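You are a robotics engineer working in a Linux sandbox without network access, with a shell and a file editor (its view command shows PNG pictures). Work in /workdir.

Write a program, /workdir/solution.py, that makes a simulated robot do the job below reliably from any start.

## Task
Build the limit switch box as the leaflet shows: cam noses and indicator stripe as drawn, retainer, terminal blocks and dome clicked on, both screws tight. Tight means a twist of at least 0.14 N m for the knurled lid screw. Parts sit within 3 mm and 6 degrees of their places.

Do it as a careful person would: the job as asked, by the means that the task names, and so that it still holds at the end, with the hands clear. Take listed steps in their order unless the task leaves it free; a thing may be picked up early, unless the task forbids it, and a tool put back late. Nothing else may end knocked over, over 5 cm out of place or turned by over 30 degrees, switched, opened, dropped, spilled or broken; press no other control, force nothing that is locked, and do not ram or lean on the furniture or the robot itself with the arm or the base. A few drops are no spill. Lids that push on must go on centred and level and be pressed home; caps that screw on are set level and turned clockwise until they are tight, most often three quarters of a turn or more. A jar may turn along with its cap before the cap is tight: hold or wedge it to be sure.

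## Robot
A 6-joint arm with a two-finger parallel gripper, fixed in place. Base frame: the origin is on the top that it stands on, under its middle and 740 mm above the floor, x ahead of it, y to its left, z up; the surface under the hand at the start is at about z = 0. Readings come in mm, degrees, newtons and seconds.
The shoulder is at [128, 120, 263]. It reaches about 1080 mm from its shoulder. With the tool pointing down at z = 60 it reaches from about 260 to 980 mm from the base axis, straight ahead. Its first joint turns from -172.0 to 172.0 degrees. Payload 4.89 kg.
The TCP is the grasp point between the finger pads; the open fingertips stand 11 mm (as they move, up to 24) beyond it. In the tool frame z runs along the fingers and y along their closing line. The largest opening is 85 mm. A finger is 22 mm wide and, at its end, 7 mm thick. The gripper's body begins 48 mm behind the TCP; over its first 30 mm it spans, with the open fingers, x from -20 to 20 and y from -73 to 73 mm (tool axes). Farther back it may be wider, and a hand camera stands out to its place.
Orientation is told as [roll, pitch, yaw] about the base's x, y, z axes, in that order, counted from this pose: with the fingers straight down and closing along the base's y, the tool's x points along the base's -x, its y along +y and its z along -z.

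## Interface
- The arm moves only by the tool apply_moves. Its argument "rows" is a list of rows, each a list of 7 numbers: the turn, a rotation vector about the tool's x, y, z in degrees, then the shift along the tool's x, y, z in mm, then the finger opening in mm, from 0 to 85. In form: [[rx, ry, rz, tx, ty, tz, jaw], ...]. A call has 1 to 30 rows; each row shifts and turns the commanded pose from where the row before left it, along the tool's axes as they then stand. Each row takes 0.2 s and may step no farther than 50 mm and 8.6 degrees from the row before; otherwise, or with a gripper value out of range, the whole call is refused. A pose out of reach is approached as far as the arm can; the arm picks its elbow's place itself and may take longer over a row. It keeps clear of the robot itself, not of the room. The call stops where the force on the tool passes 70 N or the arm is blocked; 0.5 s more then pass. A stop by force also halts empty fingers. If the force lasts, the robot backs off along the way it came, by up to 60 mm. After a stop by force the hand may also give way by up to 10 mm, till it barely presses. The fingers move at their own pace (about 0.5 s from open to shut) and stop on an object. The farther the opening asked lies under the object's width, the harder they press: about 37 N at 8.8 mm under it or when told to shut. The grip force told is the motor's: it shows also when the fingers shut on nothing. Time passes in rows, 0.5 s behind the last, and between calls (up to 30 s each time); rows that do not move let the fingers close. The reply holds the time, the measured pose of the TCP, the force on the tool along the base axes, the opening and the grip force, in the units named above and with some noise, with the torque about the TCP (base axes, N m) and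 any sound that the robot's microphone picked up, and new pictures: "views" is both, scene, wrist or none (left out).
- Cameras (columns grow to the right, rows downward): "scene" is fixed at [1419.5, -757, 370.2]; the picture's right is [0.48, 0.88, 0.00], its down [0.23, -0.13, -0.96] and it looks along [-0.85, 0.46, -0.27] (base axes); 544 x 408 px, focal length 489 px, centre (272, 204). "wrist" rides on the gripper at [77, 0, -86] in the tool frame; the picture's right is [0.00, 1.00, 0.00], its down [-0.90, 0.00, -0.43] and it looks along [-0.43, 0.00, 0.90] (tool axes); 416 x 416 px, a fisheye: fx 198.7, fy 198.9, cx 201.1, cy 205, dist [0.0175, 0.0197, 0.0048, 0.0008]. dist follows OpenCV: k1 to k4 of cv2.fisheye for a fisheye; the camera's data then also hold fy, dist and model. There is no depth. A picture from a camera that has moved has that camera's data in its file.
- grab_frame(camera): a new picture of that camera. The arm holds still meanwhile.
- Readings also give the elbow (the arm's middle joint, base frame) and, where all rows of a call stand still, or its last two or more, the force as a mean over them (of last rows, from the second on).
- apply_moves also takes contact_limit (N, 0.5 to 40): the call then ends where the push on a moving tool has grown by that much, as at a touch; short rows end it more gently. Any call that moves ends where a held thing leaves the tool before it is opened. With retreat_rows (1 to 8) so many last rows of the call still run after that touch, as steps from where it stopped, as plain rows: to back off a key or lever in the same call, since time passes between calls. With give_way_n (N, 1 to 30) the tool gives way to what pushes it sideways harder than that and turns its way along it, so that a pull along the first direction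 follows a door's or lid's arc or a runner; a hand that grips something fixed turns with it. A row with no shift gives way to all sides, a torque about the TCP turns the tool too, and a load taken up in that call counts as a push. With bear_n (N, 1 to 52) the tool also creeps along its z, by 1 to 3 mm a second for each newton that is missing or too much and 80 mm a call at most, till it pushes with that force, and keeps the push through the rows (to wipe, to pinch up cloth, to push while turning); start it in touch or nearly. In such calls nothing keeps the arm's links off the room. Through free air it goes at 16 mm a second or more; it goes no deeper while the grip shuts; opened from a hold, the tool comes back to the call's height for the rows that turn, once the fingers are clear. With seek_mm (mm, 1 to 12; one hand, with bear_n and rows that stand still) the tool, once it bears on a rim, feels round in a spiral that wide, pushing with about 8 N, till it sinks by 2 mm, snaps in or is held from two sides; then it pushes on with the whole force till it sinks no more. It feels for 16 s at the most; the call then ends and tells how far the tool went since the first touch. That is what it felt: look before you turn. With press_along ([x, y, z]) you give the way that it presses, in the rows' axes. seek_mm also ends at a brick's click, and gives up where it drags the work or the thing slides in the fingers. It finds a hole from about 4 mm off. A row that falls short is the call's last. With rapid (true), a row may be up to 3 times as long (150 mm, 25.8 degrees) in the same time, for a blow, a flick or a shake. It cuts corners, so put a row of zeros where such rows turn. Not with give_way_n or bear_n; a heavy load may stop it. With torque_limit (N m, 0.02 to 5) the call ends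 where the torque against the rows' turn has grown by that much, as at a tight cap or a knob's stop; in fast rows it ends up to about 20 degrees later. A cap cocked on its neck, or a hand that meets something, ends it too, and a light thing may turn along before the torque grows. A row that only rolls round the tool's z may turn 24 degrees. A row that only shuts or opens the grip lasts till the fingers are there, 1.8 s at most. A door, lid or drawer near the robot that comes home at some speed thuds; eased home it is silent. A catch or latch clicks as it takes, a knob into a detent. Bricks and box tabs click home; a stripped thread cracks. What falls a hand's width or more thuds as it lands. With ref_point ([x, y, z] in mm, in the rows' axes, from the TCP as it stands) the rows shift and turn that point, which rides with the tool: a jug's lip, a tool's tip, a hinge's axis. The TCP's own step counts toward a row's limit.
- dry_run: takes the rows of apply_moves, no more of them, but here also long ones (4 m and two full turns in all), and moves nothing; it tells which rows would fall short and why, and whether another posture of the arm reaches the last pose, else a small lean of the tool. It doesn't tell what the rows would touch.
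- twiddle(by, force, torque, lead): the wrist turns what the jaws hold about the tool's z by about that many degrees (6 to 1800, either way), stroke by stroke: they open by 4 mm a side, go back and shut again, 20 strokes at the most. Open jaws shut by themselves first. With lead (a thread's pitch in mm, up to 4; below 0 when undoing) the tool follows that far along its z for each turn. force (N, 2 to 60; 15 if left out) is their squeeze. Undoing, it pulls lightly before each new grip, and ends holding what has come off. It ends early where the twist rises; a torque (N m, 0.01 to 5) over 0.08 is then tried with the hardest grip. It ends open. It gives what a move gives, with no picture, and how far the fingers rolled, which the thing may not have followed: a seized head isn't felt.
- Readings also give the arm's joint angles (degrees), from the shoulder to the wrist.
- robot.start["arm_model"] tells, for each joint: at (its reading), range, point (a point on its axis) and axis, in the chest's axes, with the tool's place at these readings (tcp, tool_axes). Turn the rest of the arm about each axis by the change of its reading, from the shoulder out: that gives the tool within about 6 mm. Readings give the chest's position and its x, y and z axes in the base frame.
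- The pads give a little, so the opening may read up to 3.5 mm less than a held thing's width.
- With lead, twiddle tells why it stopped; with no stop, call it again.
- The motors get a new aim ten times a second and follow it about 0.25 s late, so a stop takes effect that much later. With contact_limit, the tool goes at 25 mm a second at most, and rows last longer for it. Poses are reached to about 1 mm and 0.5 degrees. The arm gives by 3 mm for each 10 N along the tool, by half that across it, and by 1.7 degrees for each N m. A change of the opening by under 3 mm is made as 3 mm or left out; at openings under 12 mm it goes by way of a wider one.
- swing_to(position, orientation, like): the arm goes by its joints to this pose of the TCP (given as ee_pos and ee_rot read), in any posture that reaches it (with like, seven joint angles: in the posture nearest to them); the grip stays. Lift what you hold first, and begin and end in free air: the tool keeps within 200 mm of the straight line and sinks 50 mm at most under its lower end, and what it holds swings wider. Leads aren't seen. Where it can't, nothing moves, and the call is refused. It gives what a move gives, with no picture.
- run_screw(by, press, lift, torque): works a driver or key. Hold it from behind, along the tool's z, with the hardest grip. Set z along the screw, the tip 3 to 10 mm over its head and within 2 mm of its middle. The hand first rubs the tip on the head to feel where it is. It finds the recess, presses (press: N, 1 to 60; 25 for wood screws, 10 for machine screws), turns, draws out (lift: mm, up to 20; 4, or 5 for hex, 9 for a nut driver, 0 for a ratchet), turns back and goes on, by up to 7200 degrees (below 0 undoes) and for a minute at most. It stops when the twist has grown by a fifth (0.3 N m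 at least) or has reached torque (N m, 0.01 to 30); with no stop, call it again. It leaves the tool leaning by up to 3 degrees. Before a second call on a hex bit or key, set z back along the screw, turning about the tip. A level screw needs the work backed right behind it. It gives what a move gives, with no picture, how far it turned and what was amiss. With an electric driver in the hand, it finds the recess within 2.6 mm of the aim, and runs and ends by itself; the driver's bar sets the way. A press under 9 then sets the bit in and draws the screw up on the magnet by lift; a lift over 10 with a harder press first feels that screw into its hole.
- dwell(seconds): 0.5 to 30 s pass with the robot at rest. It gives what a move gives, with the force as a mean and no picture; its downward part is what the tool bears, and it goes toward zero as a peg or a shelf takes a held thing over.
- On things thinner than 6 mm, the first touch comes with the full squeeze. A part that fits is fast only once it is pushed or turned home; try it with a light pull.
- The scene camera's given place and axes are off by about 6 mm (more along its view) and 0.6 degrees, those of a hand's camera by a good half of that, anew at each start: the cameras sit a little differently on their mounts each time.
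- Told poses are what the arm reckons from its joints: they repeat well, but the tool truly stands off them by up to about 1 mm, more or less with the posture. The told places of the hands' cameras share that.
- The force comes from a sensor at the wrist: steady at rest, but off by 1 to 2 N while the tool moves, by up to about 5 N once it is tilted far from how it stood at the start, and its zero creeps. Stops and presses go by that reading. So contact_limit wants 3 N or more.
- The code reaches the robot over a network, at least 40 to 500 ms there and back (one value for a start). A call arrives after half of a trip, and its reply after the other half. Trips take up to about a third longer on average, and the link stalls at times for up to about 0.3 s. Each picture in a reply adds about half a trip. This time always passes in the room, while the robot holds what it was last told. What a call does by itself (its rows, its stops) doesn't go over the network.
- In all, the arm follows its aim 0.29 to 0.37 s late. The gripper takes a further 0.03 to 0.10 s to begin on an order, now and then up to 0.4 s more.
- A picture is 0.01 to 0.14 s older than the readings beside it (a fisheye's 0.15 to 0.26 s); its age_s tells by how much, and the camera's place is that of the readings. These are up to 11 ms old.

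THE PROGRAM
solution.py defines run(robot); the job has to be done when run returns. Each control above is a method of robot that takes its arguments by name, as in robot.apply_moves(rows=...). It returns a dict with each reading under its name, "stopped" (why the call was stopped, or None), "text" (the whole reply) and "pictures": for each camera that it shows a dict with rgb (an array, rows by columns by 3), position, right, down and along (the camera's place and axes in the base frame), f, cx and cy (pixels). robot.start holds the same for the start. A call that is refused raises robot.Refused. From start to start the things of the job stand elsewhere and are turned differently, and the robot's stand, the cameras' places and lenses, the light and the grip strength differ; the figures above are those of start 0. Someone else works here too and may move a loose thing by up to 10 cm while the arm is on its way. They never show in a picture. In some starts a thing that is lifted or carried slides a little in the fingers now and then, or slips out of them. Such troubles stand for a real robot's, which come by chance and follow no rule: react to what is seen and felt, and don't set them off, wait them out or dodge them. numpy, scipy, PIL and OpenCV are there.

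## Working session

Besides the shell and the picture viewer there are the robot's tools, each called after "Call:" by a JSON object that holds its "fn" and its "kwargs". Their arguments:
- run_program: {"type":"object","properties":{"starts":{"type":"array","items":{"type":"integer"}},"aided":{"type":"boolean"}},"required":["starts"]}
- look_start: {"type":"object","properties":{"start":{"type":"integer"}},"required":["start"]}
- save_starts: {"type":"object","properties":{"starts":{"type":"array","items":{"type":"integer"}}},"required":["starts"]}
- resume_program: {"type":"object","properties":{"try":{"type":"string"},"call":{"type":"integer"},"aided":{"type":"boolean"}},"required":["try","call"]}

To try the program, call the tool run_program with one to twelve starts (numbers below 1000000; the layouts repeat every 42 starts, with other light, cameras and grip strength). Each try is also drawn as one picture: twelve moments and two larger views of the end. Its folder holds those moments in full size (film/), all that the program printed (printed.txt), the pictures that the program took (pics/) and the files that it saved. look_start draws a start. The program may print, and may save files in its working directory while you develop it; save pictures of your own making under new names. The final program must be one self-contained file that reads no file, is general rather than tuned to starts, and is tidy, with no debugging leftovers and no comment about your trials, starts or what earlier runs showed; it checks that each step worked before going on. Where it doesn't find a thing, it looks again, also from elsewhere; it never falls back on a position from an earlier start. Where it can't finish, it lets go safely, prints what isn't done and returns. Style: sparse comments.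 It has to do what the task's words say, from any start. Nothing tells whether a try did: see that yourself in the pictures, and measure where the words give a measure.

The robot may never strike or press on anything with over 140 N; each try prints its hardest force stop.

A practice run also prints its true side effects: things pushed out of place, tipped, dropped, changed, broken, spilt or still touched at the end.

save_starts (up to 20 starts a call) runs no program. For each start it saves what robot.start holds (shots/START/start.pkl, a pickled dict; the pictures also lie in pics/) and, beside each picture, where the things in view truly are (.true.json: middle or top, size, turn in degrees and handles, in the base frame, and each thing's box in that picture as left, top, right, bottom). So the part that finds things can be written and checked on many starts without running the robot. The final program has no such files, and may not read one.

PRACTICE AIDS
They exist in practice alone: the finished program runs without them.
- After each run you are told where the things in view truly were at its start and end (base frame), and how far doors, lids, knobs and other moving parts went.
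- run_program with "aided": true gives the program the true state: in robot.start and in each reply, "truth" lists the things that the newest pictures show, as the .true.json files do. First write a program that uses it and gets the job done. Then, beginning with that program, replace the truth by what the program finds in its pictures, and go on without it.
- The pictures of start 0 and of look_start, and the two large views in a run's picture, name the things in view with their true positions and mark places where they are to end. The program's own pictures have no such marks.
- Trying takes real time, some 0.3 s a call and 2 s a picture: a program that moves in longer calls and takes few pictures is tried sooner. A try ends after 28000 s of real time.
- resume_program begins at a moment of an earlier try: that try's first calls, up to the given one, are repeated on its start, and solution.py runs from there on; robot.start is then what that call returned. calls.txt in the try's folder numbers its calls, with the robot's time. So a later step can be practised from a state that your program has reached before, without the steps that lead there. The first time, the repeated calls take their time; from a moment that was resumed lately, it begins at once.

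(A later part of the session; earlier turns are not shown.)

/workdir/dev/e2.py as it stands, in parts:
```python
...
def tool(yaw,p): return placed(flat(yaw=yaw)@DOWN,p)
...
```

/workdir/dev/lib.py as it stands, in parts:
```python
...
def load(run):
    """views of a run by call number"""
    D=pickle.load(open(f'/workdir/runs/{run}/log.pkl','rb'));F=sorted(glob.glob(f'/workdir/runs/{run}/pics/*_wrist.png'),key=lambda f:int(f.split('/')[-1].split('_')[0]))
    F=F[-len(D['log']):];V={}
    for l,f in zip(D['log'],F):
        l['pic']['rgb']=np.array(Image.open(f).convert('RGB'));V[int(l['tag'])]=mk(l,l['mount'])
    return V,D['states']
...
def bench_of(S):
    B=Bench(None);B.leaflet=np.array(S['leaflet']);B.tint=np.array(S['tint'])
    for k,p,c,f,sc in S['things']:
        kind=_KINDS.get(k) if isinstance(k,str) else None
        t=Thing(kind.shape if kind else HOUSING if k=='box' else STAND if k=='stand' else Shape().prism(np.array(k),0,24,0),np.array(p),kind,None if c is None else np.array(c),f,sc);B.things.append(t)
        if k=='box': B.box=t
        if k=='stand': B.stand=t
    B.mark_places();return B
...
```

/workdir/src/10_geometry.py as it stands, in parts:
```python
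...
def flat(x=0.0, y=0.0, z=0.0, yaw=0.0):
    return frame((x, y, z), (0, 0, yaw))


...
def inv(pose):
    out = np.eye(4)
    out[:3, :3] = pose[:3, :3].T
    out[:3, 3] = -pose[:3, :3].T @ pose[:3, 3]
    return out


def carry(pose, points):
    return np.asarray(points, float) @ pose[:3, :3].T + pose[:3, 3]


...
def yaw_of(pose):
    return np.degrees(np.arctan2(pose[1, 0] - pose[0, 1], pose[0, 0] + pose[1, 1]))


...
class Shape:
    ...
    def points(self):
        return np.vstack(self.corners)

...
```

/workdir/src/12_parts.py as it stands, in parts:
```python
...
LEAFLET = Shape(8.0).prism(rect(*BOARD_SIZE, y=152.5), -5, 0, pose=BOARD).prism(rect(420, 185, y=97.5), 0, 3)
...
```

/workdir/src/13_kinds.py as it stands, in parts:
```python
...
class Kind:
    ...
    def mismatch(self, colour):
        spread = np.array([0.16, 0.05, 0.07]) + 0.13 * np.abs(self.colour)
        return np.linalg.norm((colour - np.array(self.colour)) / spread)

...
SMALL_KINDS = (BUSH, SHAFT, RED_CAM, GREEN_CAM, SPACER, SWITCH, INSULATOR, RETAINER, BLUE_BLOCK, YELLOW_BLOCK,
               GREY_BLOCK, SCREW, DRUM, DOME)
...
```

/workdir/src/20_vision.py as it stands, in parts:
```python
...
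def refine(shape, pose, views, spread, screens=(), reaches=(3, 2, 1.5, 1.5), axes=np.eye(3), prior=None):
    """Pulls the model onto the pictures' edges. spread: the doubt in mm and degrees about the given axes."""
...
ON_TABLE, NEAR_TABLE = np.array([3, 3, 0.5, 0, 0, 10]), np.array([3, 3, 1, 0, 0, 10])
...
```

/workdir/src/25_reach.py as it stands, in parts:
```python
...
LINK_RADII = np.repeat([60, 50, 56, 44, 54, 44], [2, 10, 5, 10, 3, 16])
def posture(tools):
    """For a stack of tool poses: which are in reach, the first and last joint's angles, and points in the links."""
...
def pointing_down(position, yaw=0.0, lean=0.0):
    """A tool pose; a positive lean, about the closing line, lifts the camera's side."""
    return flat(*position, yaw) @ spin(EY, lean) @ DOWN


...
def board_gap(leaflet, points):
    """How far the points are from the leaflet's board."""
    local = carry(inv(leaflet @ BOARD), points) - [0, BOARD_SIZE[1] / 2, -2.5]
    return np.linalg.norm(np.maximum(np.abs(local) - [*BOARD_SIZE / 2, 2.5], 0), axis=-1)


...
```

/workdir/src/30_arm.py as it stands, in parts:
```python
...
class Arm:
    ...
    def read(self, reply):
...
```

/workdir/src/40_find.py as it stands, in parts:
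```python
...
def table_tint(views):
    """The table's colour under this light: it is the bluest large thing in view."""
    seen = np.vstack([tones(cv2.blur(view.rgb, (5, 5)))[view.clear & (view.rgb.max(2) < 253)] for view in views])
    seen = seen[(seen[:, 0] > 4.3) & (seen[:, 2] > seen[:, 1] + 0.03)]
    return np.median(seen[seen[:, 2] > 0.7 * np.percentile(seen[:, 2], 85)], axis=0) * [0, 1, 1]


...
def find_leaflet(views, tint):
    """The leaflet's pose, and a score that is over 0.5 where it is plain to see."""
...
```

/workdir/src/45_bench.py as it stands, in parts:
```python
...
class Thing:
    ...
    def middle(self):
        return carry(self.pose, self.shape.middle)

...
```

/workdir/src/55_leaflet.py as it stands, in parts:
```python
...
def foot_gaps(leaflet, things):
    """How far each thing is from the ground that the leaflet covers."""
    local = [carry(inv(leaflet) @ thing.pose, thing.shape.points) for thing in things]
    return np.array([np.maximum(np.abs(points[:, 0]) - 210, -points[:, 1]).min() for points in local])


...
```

View /workdir/runs/026_start69/film.png

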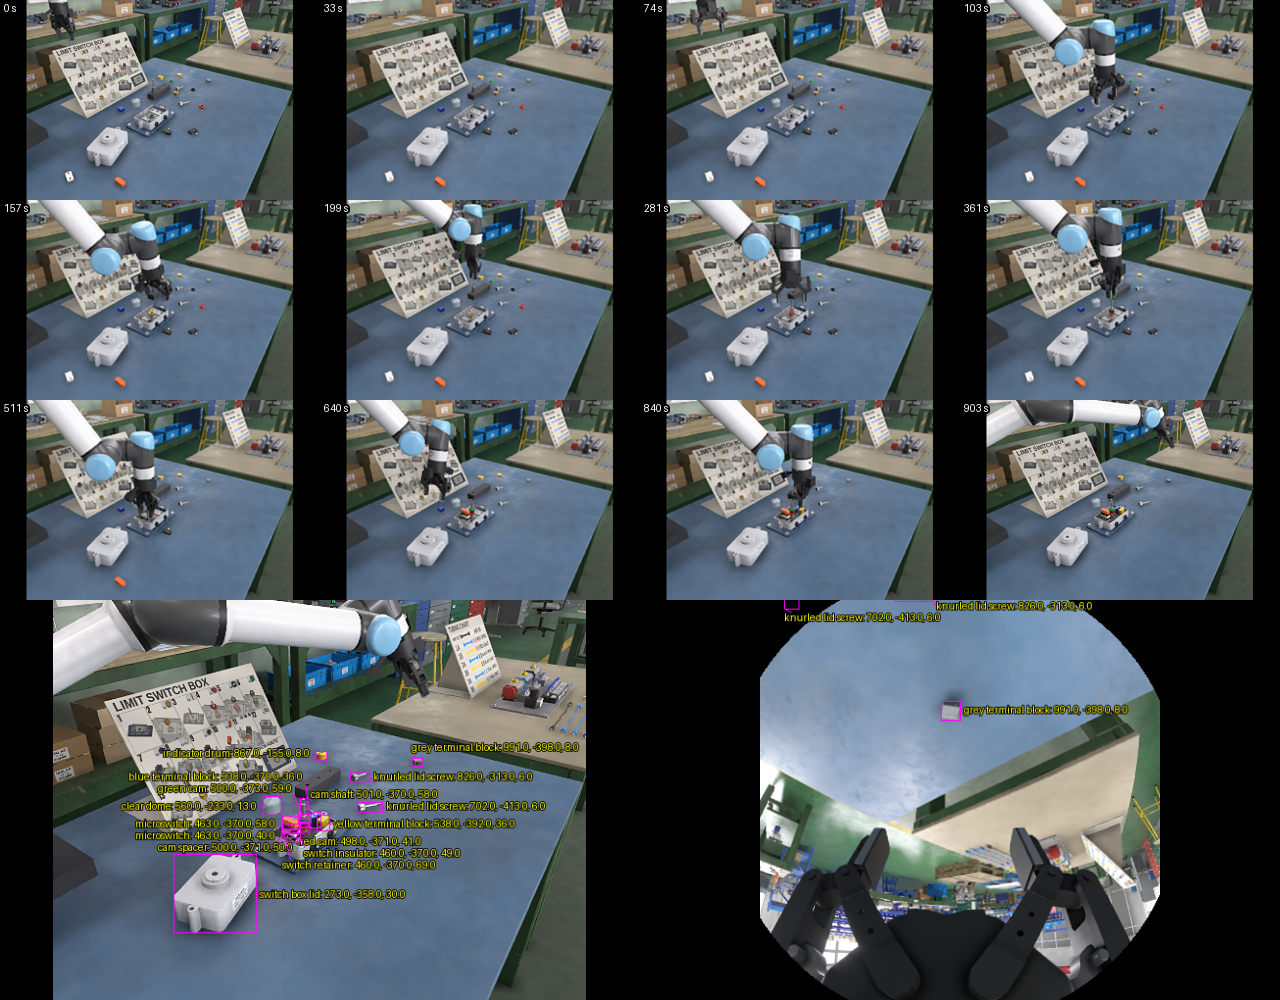

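```bash
cd /workdir && grep -n "leant" runs/02[0-3]*/trace.txt | cut -c1-330; sed -n 1,200p dev/harness.py | head -70
```

```text
runs/021_start43/trace.txt:25:22 apply_m {n:13, j:85} t=52.2 p=[652.9, -531.7, 315.2] r=[0.0, 0.2, -61.9] F=[0.05, -0.47, -0.33] T=[-0.01, 0.05, 0.01] o=85.3 g=0.0 the upper arm leant on something, up to 11 N
runs/021_start43/trace.txt:747:517 apply_m {contact_limit:6, n:8, j:33} t=1136.7 p=[815.8, -365.6, 34.8] r=[0.3, 40.4, 175.8] F=[-0.47, 0.13, -0.05] T=[-0.01, 0.0, -0.07] o=32.3 g=0.0 the forearm leant on something, up to 41 N | hardest press of base, trunk or arm so far: 41 N
runs/021_start43/trace.txt:748:518 apply_m {n:3, j:0} t=1138.3 p=[815.6, -366.0, 35.0] r=[0.4, 40.5, 175.8] F=[-0.65, 0.19, -0.19] T=[0.0, -0.04, -0.06] o=0.0 g=41.1 the forearm leant on something, up to 42 N | hardest press of base, trunk or arm so far: 42 N
runs/021_start43/trace.txt:750:519 apply_m {n:3, j:33} t=1139.9 p=[815.6, -366.2, 35.2] r=[0.6, 40.5, 175.8] F=[-0.71, 0.11, -0.37] T=[0.0, -0.06, -0.07] o=32.8 g=0.1 the forearm leant on something, up to 45 N | hardest press of base, trunk or arm so far: 45 N
runs/021_start43/trace.txt:751:520 apply_m {n:5, j:33} t=1141.8 p=[814.2, -364.0, 67.3] r=[0.1, 40.0, 175.6] F=[-0.56, -0.09, 0.13] T=[0.04, -0.01, -0.06] o=32.8 g=0.1 the forearm leant on something, up to 45 N | hardest press of base, trunk or arm so far: 45 N
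runs/021_start46/trace.txt:652:456 apply_m {contact_limit:4, n:8, j:0} t=1055.4 p=[305.0, -448.7, 36.2] r=[-0.1, 58.2, 60.0] F=[6.4, 0.9, 0.9] T=[-0.15, 0.49, -0.62] o=23.9 g=48.7 the forearm leant on something, up to 80 N | hardest press of base, trunk or arm so far: 39 N | stops so far: 1 | stopped in row 7: the arm was blocke
runs/021_start46/trace.txt:653:457 apply_m {n:5, j:0} t=1058.6 p=[310.4, -447.9, 80.8] r=[-0.1, 58.2, 60.1] F=[6.74, 0.9, -0.84] T=[-0.27, 0.57, -0.67] o=23.9 g=48.8 the forearm leant on something, up to 81 N | hardest press of base, trunk or arm so far: 39 N
runs/021_start46/trace.txt:681:479 apply_m {contact_limit:4, n:8, j:0} t=1114.8 p=[304.7, -448.6, 34.1] r=[-0.2, 57.9, 59.8] F=[5.2, 0.8, 0.7] T=[-0.16, 0.41, -0.52] o=23.9 g=48.7 the forearm leant on something, up to 67 N | hardest press of base, trunk or arm so far: 55 N | stops so far: 2 | stopped in row 8: the arm was blocke
runs/021_start46/trace.txt:682:480 apply_m {n:5, j:0} t=1117.2 p=[305.1, -447.8, 68.6] r=[0.0, 57.9, 60.0] F=[6.9, 0.4, -0.97] T=[-0.23, 0.59, -0.72] o=23.9 g=48.2 the forearm leant on something, up to 77 N | hardest press of base, trunk or arm so far: 55 N
runs/021_start46/trace.txt:709:501 apply_m {contact_limit:4, n:8, j:0} t=1172.3 p=[304.7, -449.1, 34.4] r=[-0.4, 58.0, 59.5] F=[6.8, 0.7, -0.5] T=[-0.22, 0.54, -0.65] o=23.9 g=49.2 the forearm leant on something, up to 87 N | hardest press of base, trunk or arm so far: 55 N | stops so far: 3 | stopped in row 8: the arm was block
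runs/021_start46/trace.txt:710:502 apply_m {n:5, j:0} t=1175.5 p=[310.9, -448.4, 79.6] r=[-0.4, 58.0, 59.5] F=[7.44, 0.91, -1.04] T=[-0.29, 0.65, -0.75] o=23.9 g=49.1 the forearm leant on something, up to 77 N | hardest press of base, trunk or arm so far: 55 N
runs/021_start46/trace.txt:737:523 apply_m {contact_limit:4, n:7, j:0} t=1228.8 p=[305.2, -448.6, 34.5] r=[-0.5, 58.1, 59.6] F=[7.3, 0.9, -2.1] T=[-0.34, 0.64, -0.71] o=23.9 g=49.2 the forearm leant on something, up to 82 N | hardest press of base, trunk or arm so far: 55 N | stops so far: 4 | stopped in row 7: the arm was block
runs/021_start46/trace.txt:738:524 apply_m {n:5, j:0} t=1232.0 p=[311.0, -448.2, 80.2] r=[-0.6, 58.2, 59.5] F=[6.81, 0.56, -0.79] T=[-0.24, 0.56, -0.67] o=23.9 g=48.5 the forearm leant on something, up to 69 N | hardest press of base, trunk or arm so far: 55 N
runs/021_start46/trace.txt:765:545 apply_m {contact_limit:4, n:8, j:0} t=1286.4 p=[310.7, -448.7, 45.1] r=[-0.5, 58.1, 59.6] F=[7.1, 1.0, -1.2] T=[-0.31, 0.61, -0.68] o=23.9 g=49.2 the forearm leant on something, up to 114 N | hardest press of base, trunk or arm so far: 79 N | stops so far: 5 | stopped in row 8: the arm was bloc
runs/021_start46/trace.txt:793:567 apply_m {contact_limit:4, n:7, j:0} t=1343.7 p=[305.4, -449.1, 35.5] r=[-1.2, 58.3, 59.0] F=[7.4, 0.3, -0.7] T=[-0.21, 0.58, -0.75] o=23.9 g=48.5 the forearm leant on something, up to 72 N | hardest press of base, trunk or arm so far: 79 N | stops so far: 6 | stopped in row 7: the arm was block
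runs/021_start46/trace.txt:794:568 apply_m {n:5, j:0} t=1345.6 p=[305.1, -448.8, 69.9] r=[-1.2, 58.3, 58.9] F=[7.08, 0.82, -0.74] T=[-0.29, 0.58, -0.69] o=23.9 g=48.7 the forearm leant on something, up to 27 N | hardest press of base, trunk or arm so far: 79 N
runs/021_start46/trace.txt:821:589 apply_m {contact_limit:4, n:8, j:0} t=1399.5 p=[305.3, -448.0, 33.1] r=[-0.2, 58.0, 59.7] F=[7.5, 0.9, -0.6] T=[-0.23, 0.58, -0.72] o=23.9 g=48.8 the forearm leant on something, up to 85 N | hardest press of base, trunk or arm so far: 79 N | stops so far: 7 | stopped in row 8: the arm was block
runs/021_start46/trace.txt:822:590 apply_m {n:5, j:0} t=1401.9 p=[305.2, -447.8, 68.2] r=[-0.3, 58.1, 59.6] F=[7.39, 1.25, -0.65] T=[-0.28, 0.59, -0.7] o=23.9 g=48.8 the forearm leant on something, up to 73 N | hardest press of base, trunk or arm so far: 79 N
runs/021_start46/trace.txt:849:611 apply_m {contact_limit:4, n:7, j:0} t=1456.3 p=[304.5, -449.6, 34.2] r=[-0.8, 58.0, 59.3] F=[7.5, 0.7, -0.6] T=[-0.24, 0.59, -0.73] o=23.9 g=49.2 the forearm leant on something, up to 47 N | hardest press of base, trunk or arm so far: 79 N | stops so far: 8 | stopped in row 7: the arm was block
runs/021_start46/trace.txt:850:612 apply_m {n:5, j:0} t=1458.2 p=[304.9, -449.1, 69.5] r=[-0.8, 58.1, 59.3] F=[6.94, 0.46, -0.4] T=[-0.18, 0.54, -0.72] o=23.9 g=48.9 the forearm leant on something, up to 17 N | hardest press of base, trunk or arm so far: 79 N
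runs/021_start46/trace.txt:876:632 apply_m {contact_limit:4, n:7, j:0} t=1510.2 p=[305.2, -449.1, 34.9] r=[-1.1, 58.1, 59.1] F=[7.2, 0.4, -0.1] T=[-0.17, 0.54, -0.72] o=23.9 g=49.0 the forearm leant on something, up to 70 N | hardest press of base, trunk or arm so far: 79 N | stops so far: 9 | stopped in row 7: the arm was block
runs/021_start46/trace.txt:877:633 apply_m {n:5, j:0} t=1512.2 p=[305.1, -448.7, 69.6] r=[-1.1, 58.1, 59.1] F=[6.9, 0.49, -0.59] T=[-0.21, 0.53, -0.69] o=23.9 g=48.6 the forearm leant on something, up to 29 N | hardest press of base, trunk or arm so far: 79 N
runs/021_start46/trace.txt:905:655 apply_m {contact_limit:4, n:7, j:0} t=1568.9 p=[303.8, -449.0, 33.7] r=[0.0, 58.0, 59.9] F=[7.3, -0.2, 0.0] T=[-0.12, 0.55, -0.75] o=23.9 g=48.3 the forearm leant on something, up to 80 N | hardest press of base, trunk or arm so far: 79 N | stops so far: 10 | stopped in row 7: the arm was block
runs/021_start46/trace.txt:906:656 apply_m {n:5, j:0} t=1570.8 p=[304.0, -448.7, 68.2] r=[0.0, 58.0, 59.9] F=[7.12, 0.3, -0.68] T=[-0.23, 0.6, -0.75] o=23.9 g=48.3 the forearm leant on something, up to 17 N | hardest press of base, trunk or arm so far: 79 N
runs/021_start46/trace.txt:933:677 apply_m {contact_limit:4, n:8, j:0} t=1624.7 p=[305.1, -448.0, 32.9] r=[-0.2, 58.0, 59.9] F=[7.4, 1.2, -0.9] T=[-0.29, 0.6, -0.68] o=23.9 g=49.3 the forearm leant on something, up to 81 N | hardest press of base, trunk or arm so far: 79 N | stops so far: 11 | stopped in row 8: the arm was block
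runs/021_start46/trace.txt:934:678 apply_m {n:5, j:0} t=1627.6 p=[305.4, -447.5, 68.3] r=[-0.3, 58.1, 59.8] F=[7.1, 0.75, -0.72] T=[-0.29, 0.56, -0.65] o=23.9 g=49.2 the forearm leant on something, up to 85 N | hardest press of base, trunk or arm so far: 79 N
runs/021_start46/trace.txt:961:699 apply_m {contact_limit:4, n:8, j:0} t=1681.8 p=[305.4, -448.1, 35.3] r=[-0.6, 58.2, 59.9] F=[7.0, 0.8, -0.8] T=[-0.26, 0.56, -0.67] o=23.9 g=48.8 the forearm leant on something, up to 30 N | hardest press of base, trunk or arm so far: 79 N | stops so far: 12 | stopped in row 7: the arm was bloc
runs/021_start46/trace.txt:962:700 apply_m {n:5, j:0} t=1683.7 p=[305.6, -448.0, 69.9] r=[-0.5, 58.2, 59.9] F=[7.12, 0.02, -0.96] T=[-0.21, 0.58, -0.78] o=23.9 g=48.5 the forearm leant on something, up to 6 N | hardest press of base, trunk or arm so far: 79 N
runs/021_start46/trace.txt:989:721 apply_m {contact_limit:4, n:7, j:0} t=1737.2 p=[304.2, -450.1, 37.1] r=[-1.0, 58.2, 59.8] F=[6.4, 0.0, -2.3] T=[-0.32, 0.56, -0.67] o=23.9 g=48.6 the forearm leant on something, up to 84 N | hardest press of base, trunk or arm so far: 79 N | stops so far: 13 | stopped in row 6: the arm was bloc
runs/021_start46/trace.txt:990:722 apply_m {n:5, j:0} t=1739.7 p=[304.1, -450.1, 71.9] r=[-1.1, 58.3, 59.7] F=[6.53, 0.53, -0.83] T=[-0.26, 0.52, -0.65] o=23.9 g=48.3 the forearm leant on something, up to 86 N | hardest press of base, trunk or arm so far: 79 N
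runs/021_start46/trace.txt:1017:743 apply_m {contact_limit:4, n:8, j:0} t=1792.9 p=[306.1, -448.1, 33.4] r=[-0.5, 58.2, 59.8] F=[7.2, 1.3, -0.9] T=[-0.32, 0.59, -0.66] o=23.9 g=48.8 the forearm leant on something, up to 60 N | hardest press of base, trunk or arm so far: 79 N | stops so far: 14 | stopped in row 8: the arm was blo
runs/021_start46/trace.txt:1018:744 apply_m {n:5, j:0} t=1794.8 p=[306.1, -447.7, 67.9] r=[-0.5, 58.2, 59.7] F=[6.92, 0.58, -0.77] T=[-0.23, 0.55, -0.7] o=23.9 g=48.7 the forearm leant on something, up to 14 N | hardest press of base, trunk or arm so far: 79 N
runs/021_start46/trace.txt:1046:766 apply_m {contact_limit:4, n:7, j:0} t=1850.8 p=[304.6, -448.4, 31.9] r=[-0.2, 58.0, 59.6] F=[6.9, 1.2, -0.7] T=[-0.28, 0.55, -0.62] o=23.9 g=48.7 the forearm leant on something, up to 39 N | hardest press of base, trunk or arm so far: 79 N | stops so far: 15 | stopped in row 7: the arm was blo
runs/021_start46/trace.txt:1047:767 apply_m {n:3, j:34} t=1852.5 p=[304.7, -448.4, 32.0] r=[-0.2, 58.0, 59.6] F=[7.0, 1.22, -0.5] T=[-0.28, 0.55, -0.64] o=34.0 g=0.0 the forearm leant on something, up to 7 N | hardest press of base, trunk or arm so far: 79 N
runs/021_start46/trace.txt:1048:768 apply_m {n:5, j:34} t=1854.4 p=[304.7, -448.4, 76.9] r=[-0.2, 58.0, 59.6] F=[7.1, 1.2, -0.98] T=[-0.33, 0.63, -0.69] o=34.0 g=0.1 the forearm leant on something, up to 22 N | hardest press of base, trunk or arm so far: 79 N
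runs/021_start55/trace.txt:681:473 apply_m {contact_limit:4, n:8, j:0} t=1030.6 p=[499.1, -328.2, 48.8] r=[-0.7, 58.2, 99.7] F=[1.3, 0.6, -1.0] T=[-0.09, 0.06, -0.14] o=24.1 g=42.6 the forearm leant on something, up to 77 N | hardest press of base, trunk or arm so far: 75 N | stops so far: 1 | stopped in row 8: the arm was block
runs/021_start55/trace.txt:708:494 apply_m {contact_limit:4, n:8, j:0} t=1084.5 p=[487.4, -317.0, 46.8] r=[-1.1, 58.7, 99.5] F=[1.3, 0.3, -0.3] T=[-0.01, 0.07, -0.12] o=24.1 g=43.0 the forearm leant on something, up to 76 N | hardest press of base, trunk or arm so far: 75 N | stops so far: 2 | stopped in row 8: the arm was block
runs/021_start55/trace.txt:736:516 apply_m {contact_limit:4, n:7, j:0} t=1139.9 p=[486.4, -316.5, 46.2] r=[-0.7, 58.2, 99.6] F=[1.5, 0.4, -0.8] T=[-0.07, 0.08, -0.14] o=24.1 g=42.7 the forearm leant on something, up to 78 N | hardest press of base, trunk or arm so far: 76 N | stops so far: 3 | stopped in row 7: the arm was block
runs/021_start55/trace.txt:763:537 apply_m {contact_limit:4, n:7, j:0} t=1193.5 p=[487.2, -317.1, 46.8] r=[-1.3, 58.5, 99.3] F=[1.5, 0.3, -0.9] T=[-0.05, 0.08, -0.14] o=24.1 g=43.4 the forearm leant on something, up to 74 N | hardest press of base, trunk or arm so far: 76 N | stops so far: 4 | stopped in row 7: the arm was block
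runs/021_start55/trace.txt:791:559 apply_m {contact_limit:4, n:8, j:0} t=1249.1 p=[485.7, -316.3, 43.7] r=[-0.2, 57.9, 99.9] F=[1.1, 0.4, -0.6] T=[-0.03, 0.04, -0.07] o=24.1 g=42.9 the forearm leant on something, up to 76 N | hardest press of base, trunk or arm so far: 76 N | stops so far: 5 | stopped in row 8: the arm was block
runs/021_start55/trace.txt:818:580 apply_m {contact_limit:4, n:8, j:0} t=1303.6 p=[486.8, -315.4, 46.1] r=[-0.8, 58.2, 99.4] F=[1.3, 0.8, -0.2] T=[-0.01, 0.07, -0.11] o=24.1 g=43.1 the forearm leant on something, up to 77 N | hardest press of base, trunk or arm so far: 76 N | stops so far: 6 | stopped in row 8: the arm was block
runs/021_start55/trace.txt:846:602 apply_m {contact_limit:4, n:7, j:0} t=1359.2 p=[486.4, -317.4, 45.7] r=[-0.3, 58.3, 99.7] F=[1.7, 0.2, -0.5] T=[-0.01, 0.12, -0.16] o=24.1 g=42.8 the forearm leant on something, up to 75 N | hardest press of base, trunk or arm so far: 76 N | stops so far: 7 | stopped in row 7: the arm was block
runs/021_start55/trace.txt:873:623 apply_m {contact_limit:4, n:7, j:0} t=1413.1 p=[487.4, -318.4, 48.5] r=[-0.7, 58.6, 99.2] F=[1.5, 0.0, -0.5] T=[0.0, 0.07, -0.14] o=24.1 g=42.8 the forearm leant on something, up to 75 N | hardest press of base, trunk or arm so far: 76 N | stops so far: 8 | stopped in row 7: the arm was blocked
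runs/021_start55/trace.txt:902:646 apply_m {contact_limit:4, n:8, j:0} t=1470.1 p=[479.1, -306.4, 24.0] r=[-0.5, 58.1, 99.5] F=[2.0, -0.2, 0.5] T=[0.14, 0.15, -0.18] o=24.1 g=43.1 the forearm leant on something, up to 58 N | hardest press of base, trunk or arm so far: 76 N
runs/021_start55/trace.txt:903:647 apply_m {n:3, j:34} t=1471.7 p=[478.7, -306.6, 23.9] r=[-0.4, 58.2, 99.5] F=[1.3, 0.11, 0.29] T=[0.04, 0.05, -0.07] o=33.9 g=0.1 the forearm leant on something, up to 60 N | hardest press of base, trunk or arm so far: 76 N
runs/021_start55/trace.txt:904:648 apply_m {n:5, j:34} t=1473.5 p=[478.0, -305.8, 64.8] r=[0.1, 57.9, 100.1] F=[1.4, -0.12, -0.33] T=[0.02, 0.06, -0.1] o=33.9 g=0.1 the forearm leant on something, up to 60 N | hardest press of base, trunk or arm so far: 76 N
runs/023_start62/trace.txt:26:22 apply_m {n:11, j:85} t=51.7 p=[739.5, -402.2, 315.5] r=[0.0, -0.2, -50.5] F=[0.47, 0.3, 0.45] T=[-0.09, 0.07, 0.0] o=85.1 g=0.1 the upper arm leant on something, up to 4 N
runs/023_start91/trace.txt:37:34 apply_m {n:15, j:85} t=74.4 p=[566.1, -622.2, 314.9] r=[0.1, -0.1, -70.9] F=[0.06, -0.45, 0.64] T=[0.04, -0.03, 0.0] o=85.1 g=0.0 the upper arm leant on something, up to 10 N


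# ---- dev harness
import pickle,base64,time,traceback,zlib
np.set_printoptions(suppress=True,precision=1,linewidth=250)
TRACE=[];LOG=[];SKETCH=[];NCALL=[0];NOW=[0.0];STOP_AFTER=[99];STATES={}
def _fmt(x):
    if isinstance(x,dict): return '{'+', '.join(f'{k}:{_fmt(v)}' for k,v in x.items())+'}'
    if isinstance(x,tuple): return '('+' '.join(_fmt(v) for v in x)+')'
    return str(x)
def note(*a): TRACE.append(f'# {NCALL[0]} '+' '.join(_fmt(x) for x in a))
def sketch(view,*sets):
    for items in sets:
        P=carry(items[0][1],items[0][0].middle);mm=1.0*np.ptp(items[0][0].points,axis=0).max()+6;n=240
        c=view.project(P[None])[0];s=n/(2*min(208,mm*200/np.linalg.norm(P-view.eye)));M=np.array([[s,0,n/2-s*c[0]],[0,s,n/2-s*c[1]]])
        im=cv2.warpAffine(view.rgb.astype(np.uint8),M,(n,n),flags=cv2.INTER_CUBIC)
        for it in items:
            for p in (view.contour(it[0],it[1],it[2] if len(it)>2 else ())[1]@M[:,:2].T+M[:,2])[::2]: cv2.circle(im,(int(p[0]*8),int(p[1]*8)),6,(255,0,255),-1,cv2.LINE_AA,3)
        SKETCH.append((NCALL[0],cv2.imencode('.jpg',im[...,::-1])[1].tobytes()))
class _Spy:
    def __init__(s,r): s.r=r;s.start=r.start;s.Refused=r.Refused;s.last=None;s.so=[]
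    def __getattr__(s,name):
        def call(**k):
            NCALL[0]+=1
            try: d=getattr(s.r,name)(**k)
            except s.r.Refused as e: TRACE.append(f'{NCALL[0]} {name} REFUSED {e}');raise
            s.last=d
            if name=='grab_frame': TRACE.append(f'{NCALL[0]} pic {len(LOG)}');return d
            o={a:b for a,b in k.items() if a not in('rows','press_along')}
            if 'rows' in k: o['n']=len(k['rows']);o['j']=round(k['rows'][-1][6])
            extra=[l for l in d['text'].split('\n') if not l.startswith(('time_s','ee_','contact_f','mean f','torque:','opening','grasp_f','joint','elbow','chest'))]
            ex=' | '.join(extra).replace("the force on the tool changed by as much as was asked; the commanded pose now lies on the row's line, as far along as the tool got",'touch');so=[x for x in ex.split(' | ') if x.startswith('stops so far')];ex=' | '.join(x for x in ex.split(' | ') if x not in s.so);s.so=so or s.so
            if 'ee_pos' in d: TRACE.append(f"{NCALL[0]} {name[:7]} {_fmt(o)} t={d['time_s']} p={d['ee_pos']} r={d['ee_rot']} F={d.get('mean force',d['contact_force'])} T={d['torque']} o={d['opening']} g={d['grasp_force']} {ex}")
            else: TRACE.append(f'{NCALL[0]} {name} {ex}')
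            return d
        return call
_look=Arm.look
def _logged(self):
    v=_look(self);d=self.robot.last;pic=dict(d['pictures']['wrist']);pic['rgb']=cv2.imencode('.png',pic['rgb'])[1].tobytes() if KEEP_PICS else None
    LOG.append(dict(tag=str(NCALL[0]),pic=pic,tool=v.tool.copy(),opening=self.opening,truth=d.get('truth'),mount=self.mount.copy()));return v
Arm.look=_logged
KEEP_PICS=False
_KINDS={k.name:k for k in (*SMALL_KINDS,LID)}
def _state(b):
    B=b.bench;a=b.arm
    th=[('box' if t is B.box else 'stand' if t is B.stand else t.kind.name if t.kind else t.shape.corners[0][:len(t.shape.corners[0])//2,:2].tolist(),t.pose.tolist(),None if t.colour is None else list(map(float,t.colour)),t.fixed,float(t.score)) for t in B.things]
    return dict(call=NCALL[0],things=th,leaflet=B.leaflet.tolist(),tint=B.tint.tolist(),mount=a.mount.tolist(),offs=np.array(a.camera_offsets[-25:]).tolist(),aim=a.aim.tolist(),jaw=a.jaw,done=b.done,outline=hull(B.places[:,:2]).tolist(),home=b.leaflet_home.tolist(),offset=list(b.leaflet_offset))
class _Halt(BaseException): pass
def checkpoint(b):
    STATES[b.done]=_state(b);note('CHECKPOINT',b.done,'t',b.arm.reply['time_s'],'real',round(time.time()-NOW[0]),'cpu',round(time.process_time()))
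    if b.done>=STOP_AFTER[0]: raise _Halt
def restore(b):
    if not STATE: return
    S=STATE;B=b.bench;a=b.arm;NCALL[0]=S['call'];b.done=S['done'];B.leaflet=np.array(S['leaflet']);B.tint=np.array(S['tint']);a.mount[:]=S['mount'];a.camera_offsets=list(np.array(S['offs']));a.aim=np.array(S['aim']);a.jaw=S['jaw'];b.leaflet_home=np.array(S['home']);b.leaflet_offset=tuple(S.get('offset',(0,0,0)))
    for k,p,c,f,sc in S['things']:
        kind=_KINDS.get(k) if isinstance(k,str) else None
        t=Thing(kind.shape if kind else HOUSING if k=='box' else STAND if k=='stand' else Shape().prism(np.array(k),0,24,0),np.array(p),kind,None if c is None else np.array(c),f,sc or (0.5 if kind in (LID,SHAFT) else 0));B.things.append(t)
        if k=='box': B.box=t
        if k=='stand': B.stand=t
    o=np.array(S['outline'],np.float32);P=places_within(B.box.pose,1100,700,15)*[1,1,0];B.places=P[[cv2.pointPolygonTest(o,p[:2].tolist(),True)>-1 for p in P]];B.look()
_run=run
def run(robot):
    NOW[0]=time.time()
    try: _run(_Spy(robot))
    except _Halt: pass
    except Exception: print(traceback.format_exc()[-1500:]);TRACE.append(traceback.format_exc())
    finally:
        open('trace.txt','w').write('\n'.join(TRACE)+'\n');pickle.dump(dict(log=LOG,sketch=SKETCH,states=STATES),open('log.pkl','wb'))
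        print('calls',NCALL[0],'pics',len(LOG),'real',round(time.time()-NOW[0]),'cpu',round(time.process_time()),'done',max(STATES,default=None),'mishaps',sum('MISHAP' in l for l in TRACE))
STATE=None
```

```bash
cd /workdir && cat > /tmp/lean.py <<'E'
exec(open('/workdir/dev/lib.py').read())
import re
for run,call in (('021_start43',22),('023_start62',22),('023_start91',34)):
    V,S=load(run);tags=sorted(V);views=[V[t] for t in tags];tint=table_tint(views[:3]);L,sc=find_leaflet(views[:3],tint)
    before=[V[t] for t in tags if t<call];L2=refine(LEAFLET,L,before,ON_TABLE,reaches=(5,3,2))
    after=[V[t] for t in tags if call<t<call+14];L3=refine(LEAFLET,L2,after,ON_TABLE,reaches=(5,3,2))
    print(run,L[:2,3],round(yaw_of(L),1),L2[:2,3],round(yaw_of(L2),1),L3[:2,3],round(yaw_of(L3),1))
    for t in tags:
        if 8<t<=call+1:
            ok,f,l,links=posture(V[t].tool[None]);g=(board_gap(L2,links)-LINK_RADII)[0];print(f'({t} {f[0]:.0f} gap {g.min():.0f} link {g.argmin()})',end=' ')
    print()
E
python3 /tmp/lean.py
```

```text
021_start43 [ 395.45 -140.5 ] 2.6 [ 395.75 -139.42] 2.6 [ 398.02 -144.79] 2.9
(10 -4 gap 105 link 0) (12 -4 gap 105 link 0) (14 -4 gap 105 link 0) (17 -51 gap 16 link 0) (19 -45 gap 29 link 0) (21 -32 gap 54 link 0) (23 -52 gap 11 link 2) 
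023_start62 [436.48 -81.65] -2.8 [435.01 -80.56] -3.1 [443.47 -84.2 ] -3.5
(10 -4 gap 110 link 0) (12 -4 gap 111 link 0) (14 -4 gap 111 link 0) (17 -38 gap 26 link 1) (19 -35 gap 32 link 1) (21 -29 gap 43 link 3) 
023_start91 [ 454.4  -134.16] -5.0 [ 454.2  -138.03] -5.5 [ 460.01 -137.84] -5.5
(10 -1 gap 157 link 0) (12 -1 gap 158 link 0) (14 -1 gap 158 link 0) (17 -48 gap 48 link 1) (19 -53 gap 33 link 1) (21 -54 gap 30 link 1) (23 -32 gap 71 link 3) (25 -48 gap 14 link 3) (27 -58 gap 20 link 1) (29 -59 gap 17 link 1) (31 -12 gap 135 link 0) (33 -51 gap 39 link 1) 
```

```bash
cd /workdir && python3 - <<'E'
exec(open('/workdir/dev/lib.py').read())
for p,y,A,B in (((652.9,-531.7,315.2),-61.9,(395.75,-139.42,0,2.6),(398.02,-144.79,0,2.9)),((739.5,-402.2,315.5),-50.5,(435.01,-80.56,0,-3.1),(443.47,-84.2,0,-3.5)),((566.1,-622.2,314.9),-70.9,(454.2,-138.03,0,-5.5),(460.01,-137.84,0,-5.5))):
    ok,f,l,links=posture(pointing_down(p,y)[None])
    for L in (A,B):
        g=(board_gap(flat(*L),links)-LINK_RADII)[0];print(round(f[0]),g[:8].round())
E
```

```text
-52 [ 15.  30.  12.  17.  36.  64.  96. 129.]
-52 [ 22.  37.  18.  21.  38.  64.  94. 127.]
-40 [ 30.  19.  18.  23.  45.  76. 109. 143.]
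-40 [ 40.  28.  27.  28.  47.  75. 108. 142.]
-60 [ 31.  14.  21.  27.  50.  81. 116. 152.]
-60 [ 36.  19.  26.  31.  52.  83. 117. 153.]
```

```bash
cd /workdir && python3 - <<'E'
exec(open('/workdir/dev/lib.py').read())
for run in ('021_start43','023_start62','023_start91','026_start70','026_start68'):
    D=pickle.load(open(f'/workdir/runs/{run}/log.pkl','rb'));last=None;n=0
    for l in D['log'][:40]:
        for t in l['truth'] or []:
            if 'leaflet' in t['name'] and t['centre']!=last: last=t['centre'];print(run,l['tag'],t['centre'],t['yaw'],t.get('size'),t.get('tilt'))
    if D['states']:
        L=np.array(D['states'][0]['leaflet']);print('  est',carry(L,(0,95,0)),yaw_of(L), 'home',carry(np.array(D['states'][0]['home']),(0,95,0)))
E
sed -n 100,118p src/12_parts.py; ls runs/026_start70/film
```

```text
  est [621.49   9.23   2.81] 2.5045657327333326 home [391.25 -44.82   1.28]
  est [601.08   5.45   2.7 ] 5.116649041362278 home [464.14 -41.01   0.79]
  est [619.07 -42.13   2.09] 4.887247257928556 home [495.67 -65.56  -2.07]


# The leaflet's origin is the middle of its lower edge; it faces -y.
BOARD = frame((0, 0, 2), (60, 0, 0))
BOARD_SIZE = np.array([420.0, 305.0])
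LEAFLET = Shape(8.0).prism(rect(*BOARD_SIZE, y=152.5), -5, 0, pose=BOARD).prism(rect(420, 185, y=97.5), 0, 3)


def leaflet_bulk():
    """The leaflet in small pieces, so that heights and silhouettes follow it closely."""
    shape = Shape().prism(rect(330, 50, y=170), 0, 70, 0)
    for x in np.linspace(-157.5, 157.5, 4):
        shape.prism(rect(105, 190, x=x, y=95), 0, 4, 0)
        for y in np.arange(12.7, 305, 25.4):
            shape.prism(rect(105, 25.4, x=x, y=y), -6, 0, 0, pose=BOARD)
    return shape


LEAFLET_BULK = leaflet_bulk()
00_0s.png
01_0s.png
02_9s.png
03_9s.png
04_16s.png
05_16s.png
06_25s.png
07_25s.png
08_34s.png
09_34s.png
10_34s.png
11_34s.png
```

```bash
cd /workdir && python3 - <<'E'
exec(open('/workdir/dev/lib.py').read())
import os
R=[]
for run in sorted(os.listdir('runs')):
    if run[:3] not in('025','026'): continue
    D=pickle.load(open(f'/workdir/runs/{run}/log.pkl','rb'))
    if 0 not in D['states']: continue
    b=bench_of(D['states'][0]);c=D['states'][0]['call']
    P=np.array([t['centre'][:2] for l in D['log'] for t in (l['truth'] or []) if int(l['tag'])<=c])
    out=[]
    for t in b.things:
        if t.colour is None or t.kind: continue
        d=np.linalg.norm(P-t.middle[:2],axis=1).min();m=min(k.mismatch(t.colour) for k in SMALL_KINDS)
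        if d>25: out.append(f'({foot_gaps(b.leaflet,[t])[0]:.0f} y{carry(inv(b.leaflet),t.middle)[1]:.0f} m{m:.1f} L{np.ptp(t.shape.points[:,:2],axis=0).max():.0f})')
        else: R.append(m)
    print(run[4:],*out)
print(np.percentile(R,[50,90,97,100]))
E
```

```text
start104 (6 y59 m0.9 L80)
start139 (130 y-136 m0.6 L20) (359 y-382 m0.3 L45)
start45 (331 y-351 m0.3 L45)
start48 (331 y-353 m0.4 L42)
start50 (235 y-146 m0.5 L48) (68 y-105 m0.4 L120)
start51 (323 y-86 m0.9 L50)
start53 (421 y-443 m0.8 L45)
start54 (403 y-424 m0.5 L45)
start58
start59 (95 y-120 m0.4 L45)
start60
start100 (71 y-96 m0.5 L48)
start61 (-0 y-3 m0.7 L20) (60 y-81 m0.2 L42)
start63
start65 (70 y-92 m0.7 L45) (8 y46 m1.5 L32)
start66 (116 y-139 m0.3 L45)
start67 (-0 y31 m0.8 L55)
start68 (162 y-186 m0.2 L45)
start69 (69 y-92 m0.5 L45) (6 y31 m0.7 L30)
start71 (318 y-339 m0.5 L45) (6 y74 m0.8 L72)
start86 (-184 y179 m0.9 L102) (-141 y186 m0.9 L60) (279 y-300 m0.5 L45)
start98
[0.53 1.27 1.68 2.21]
```

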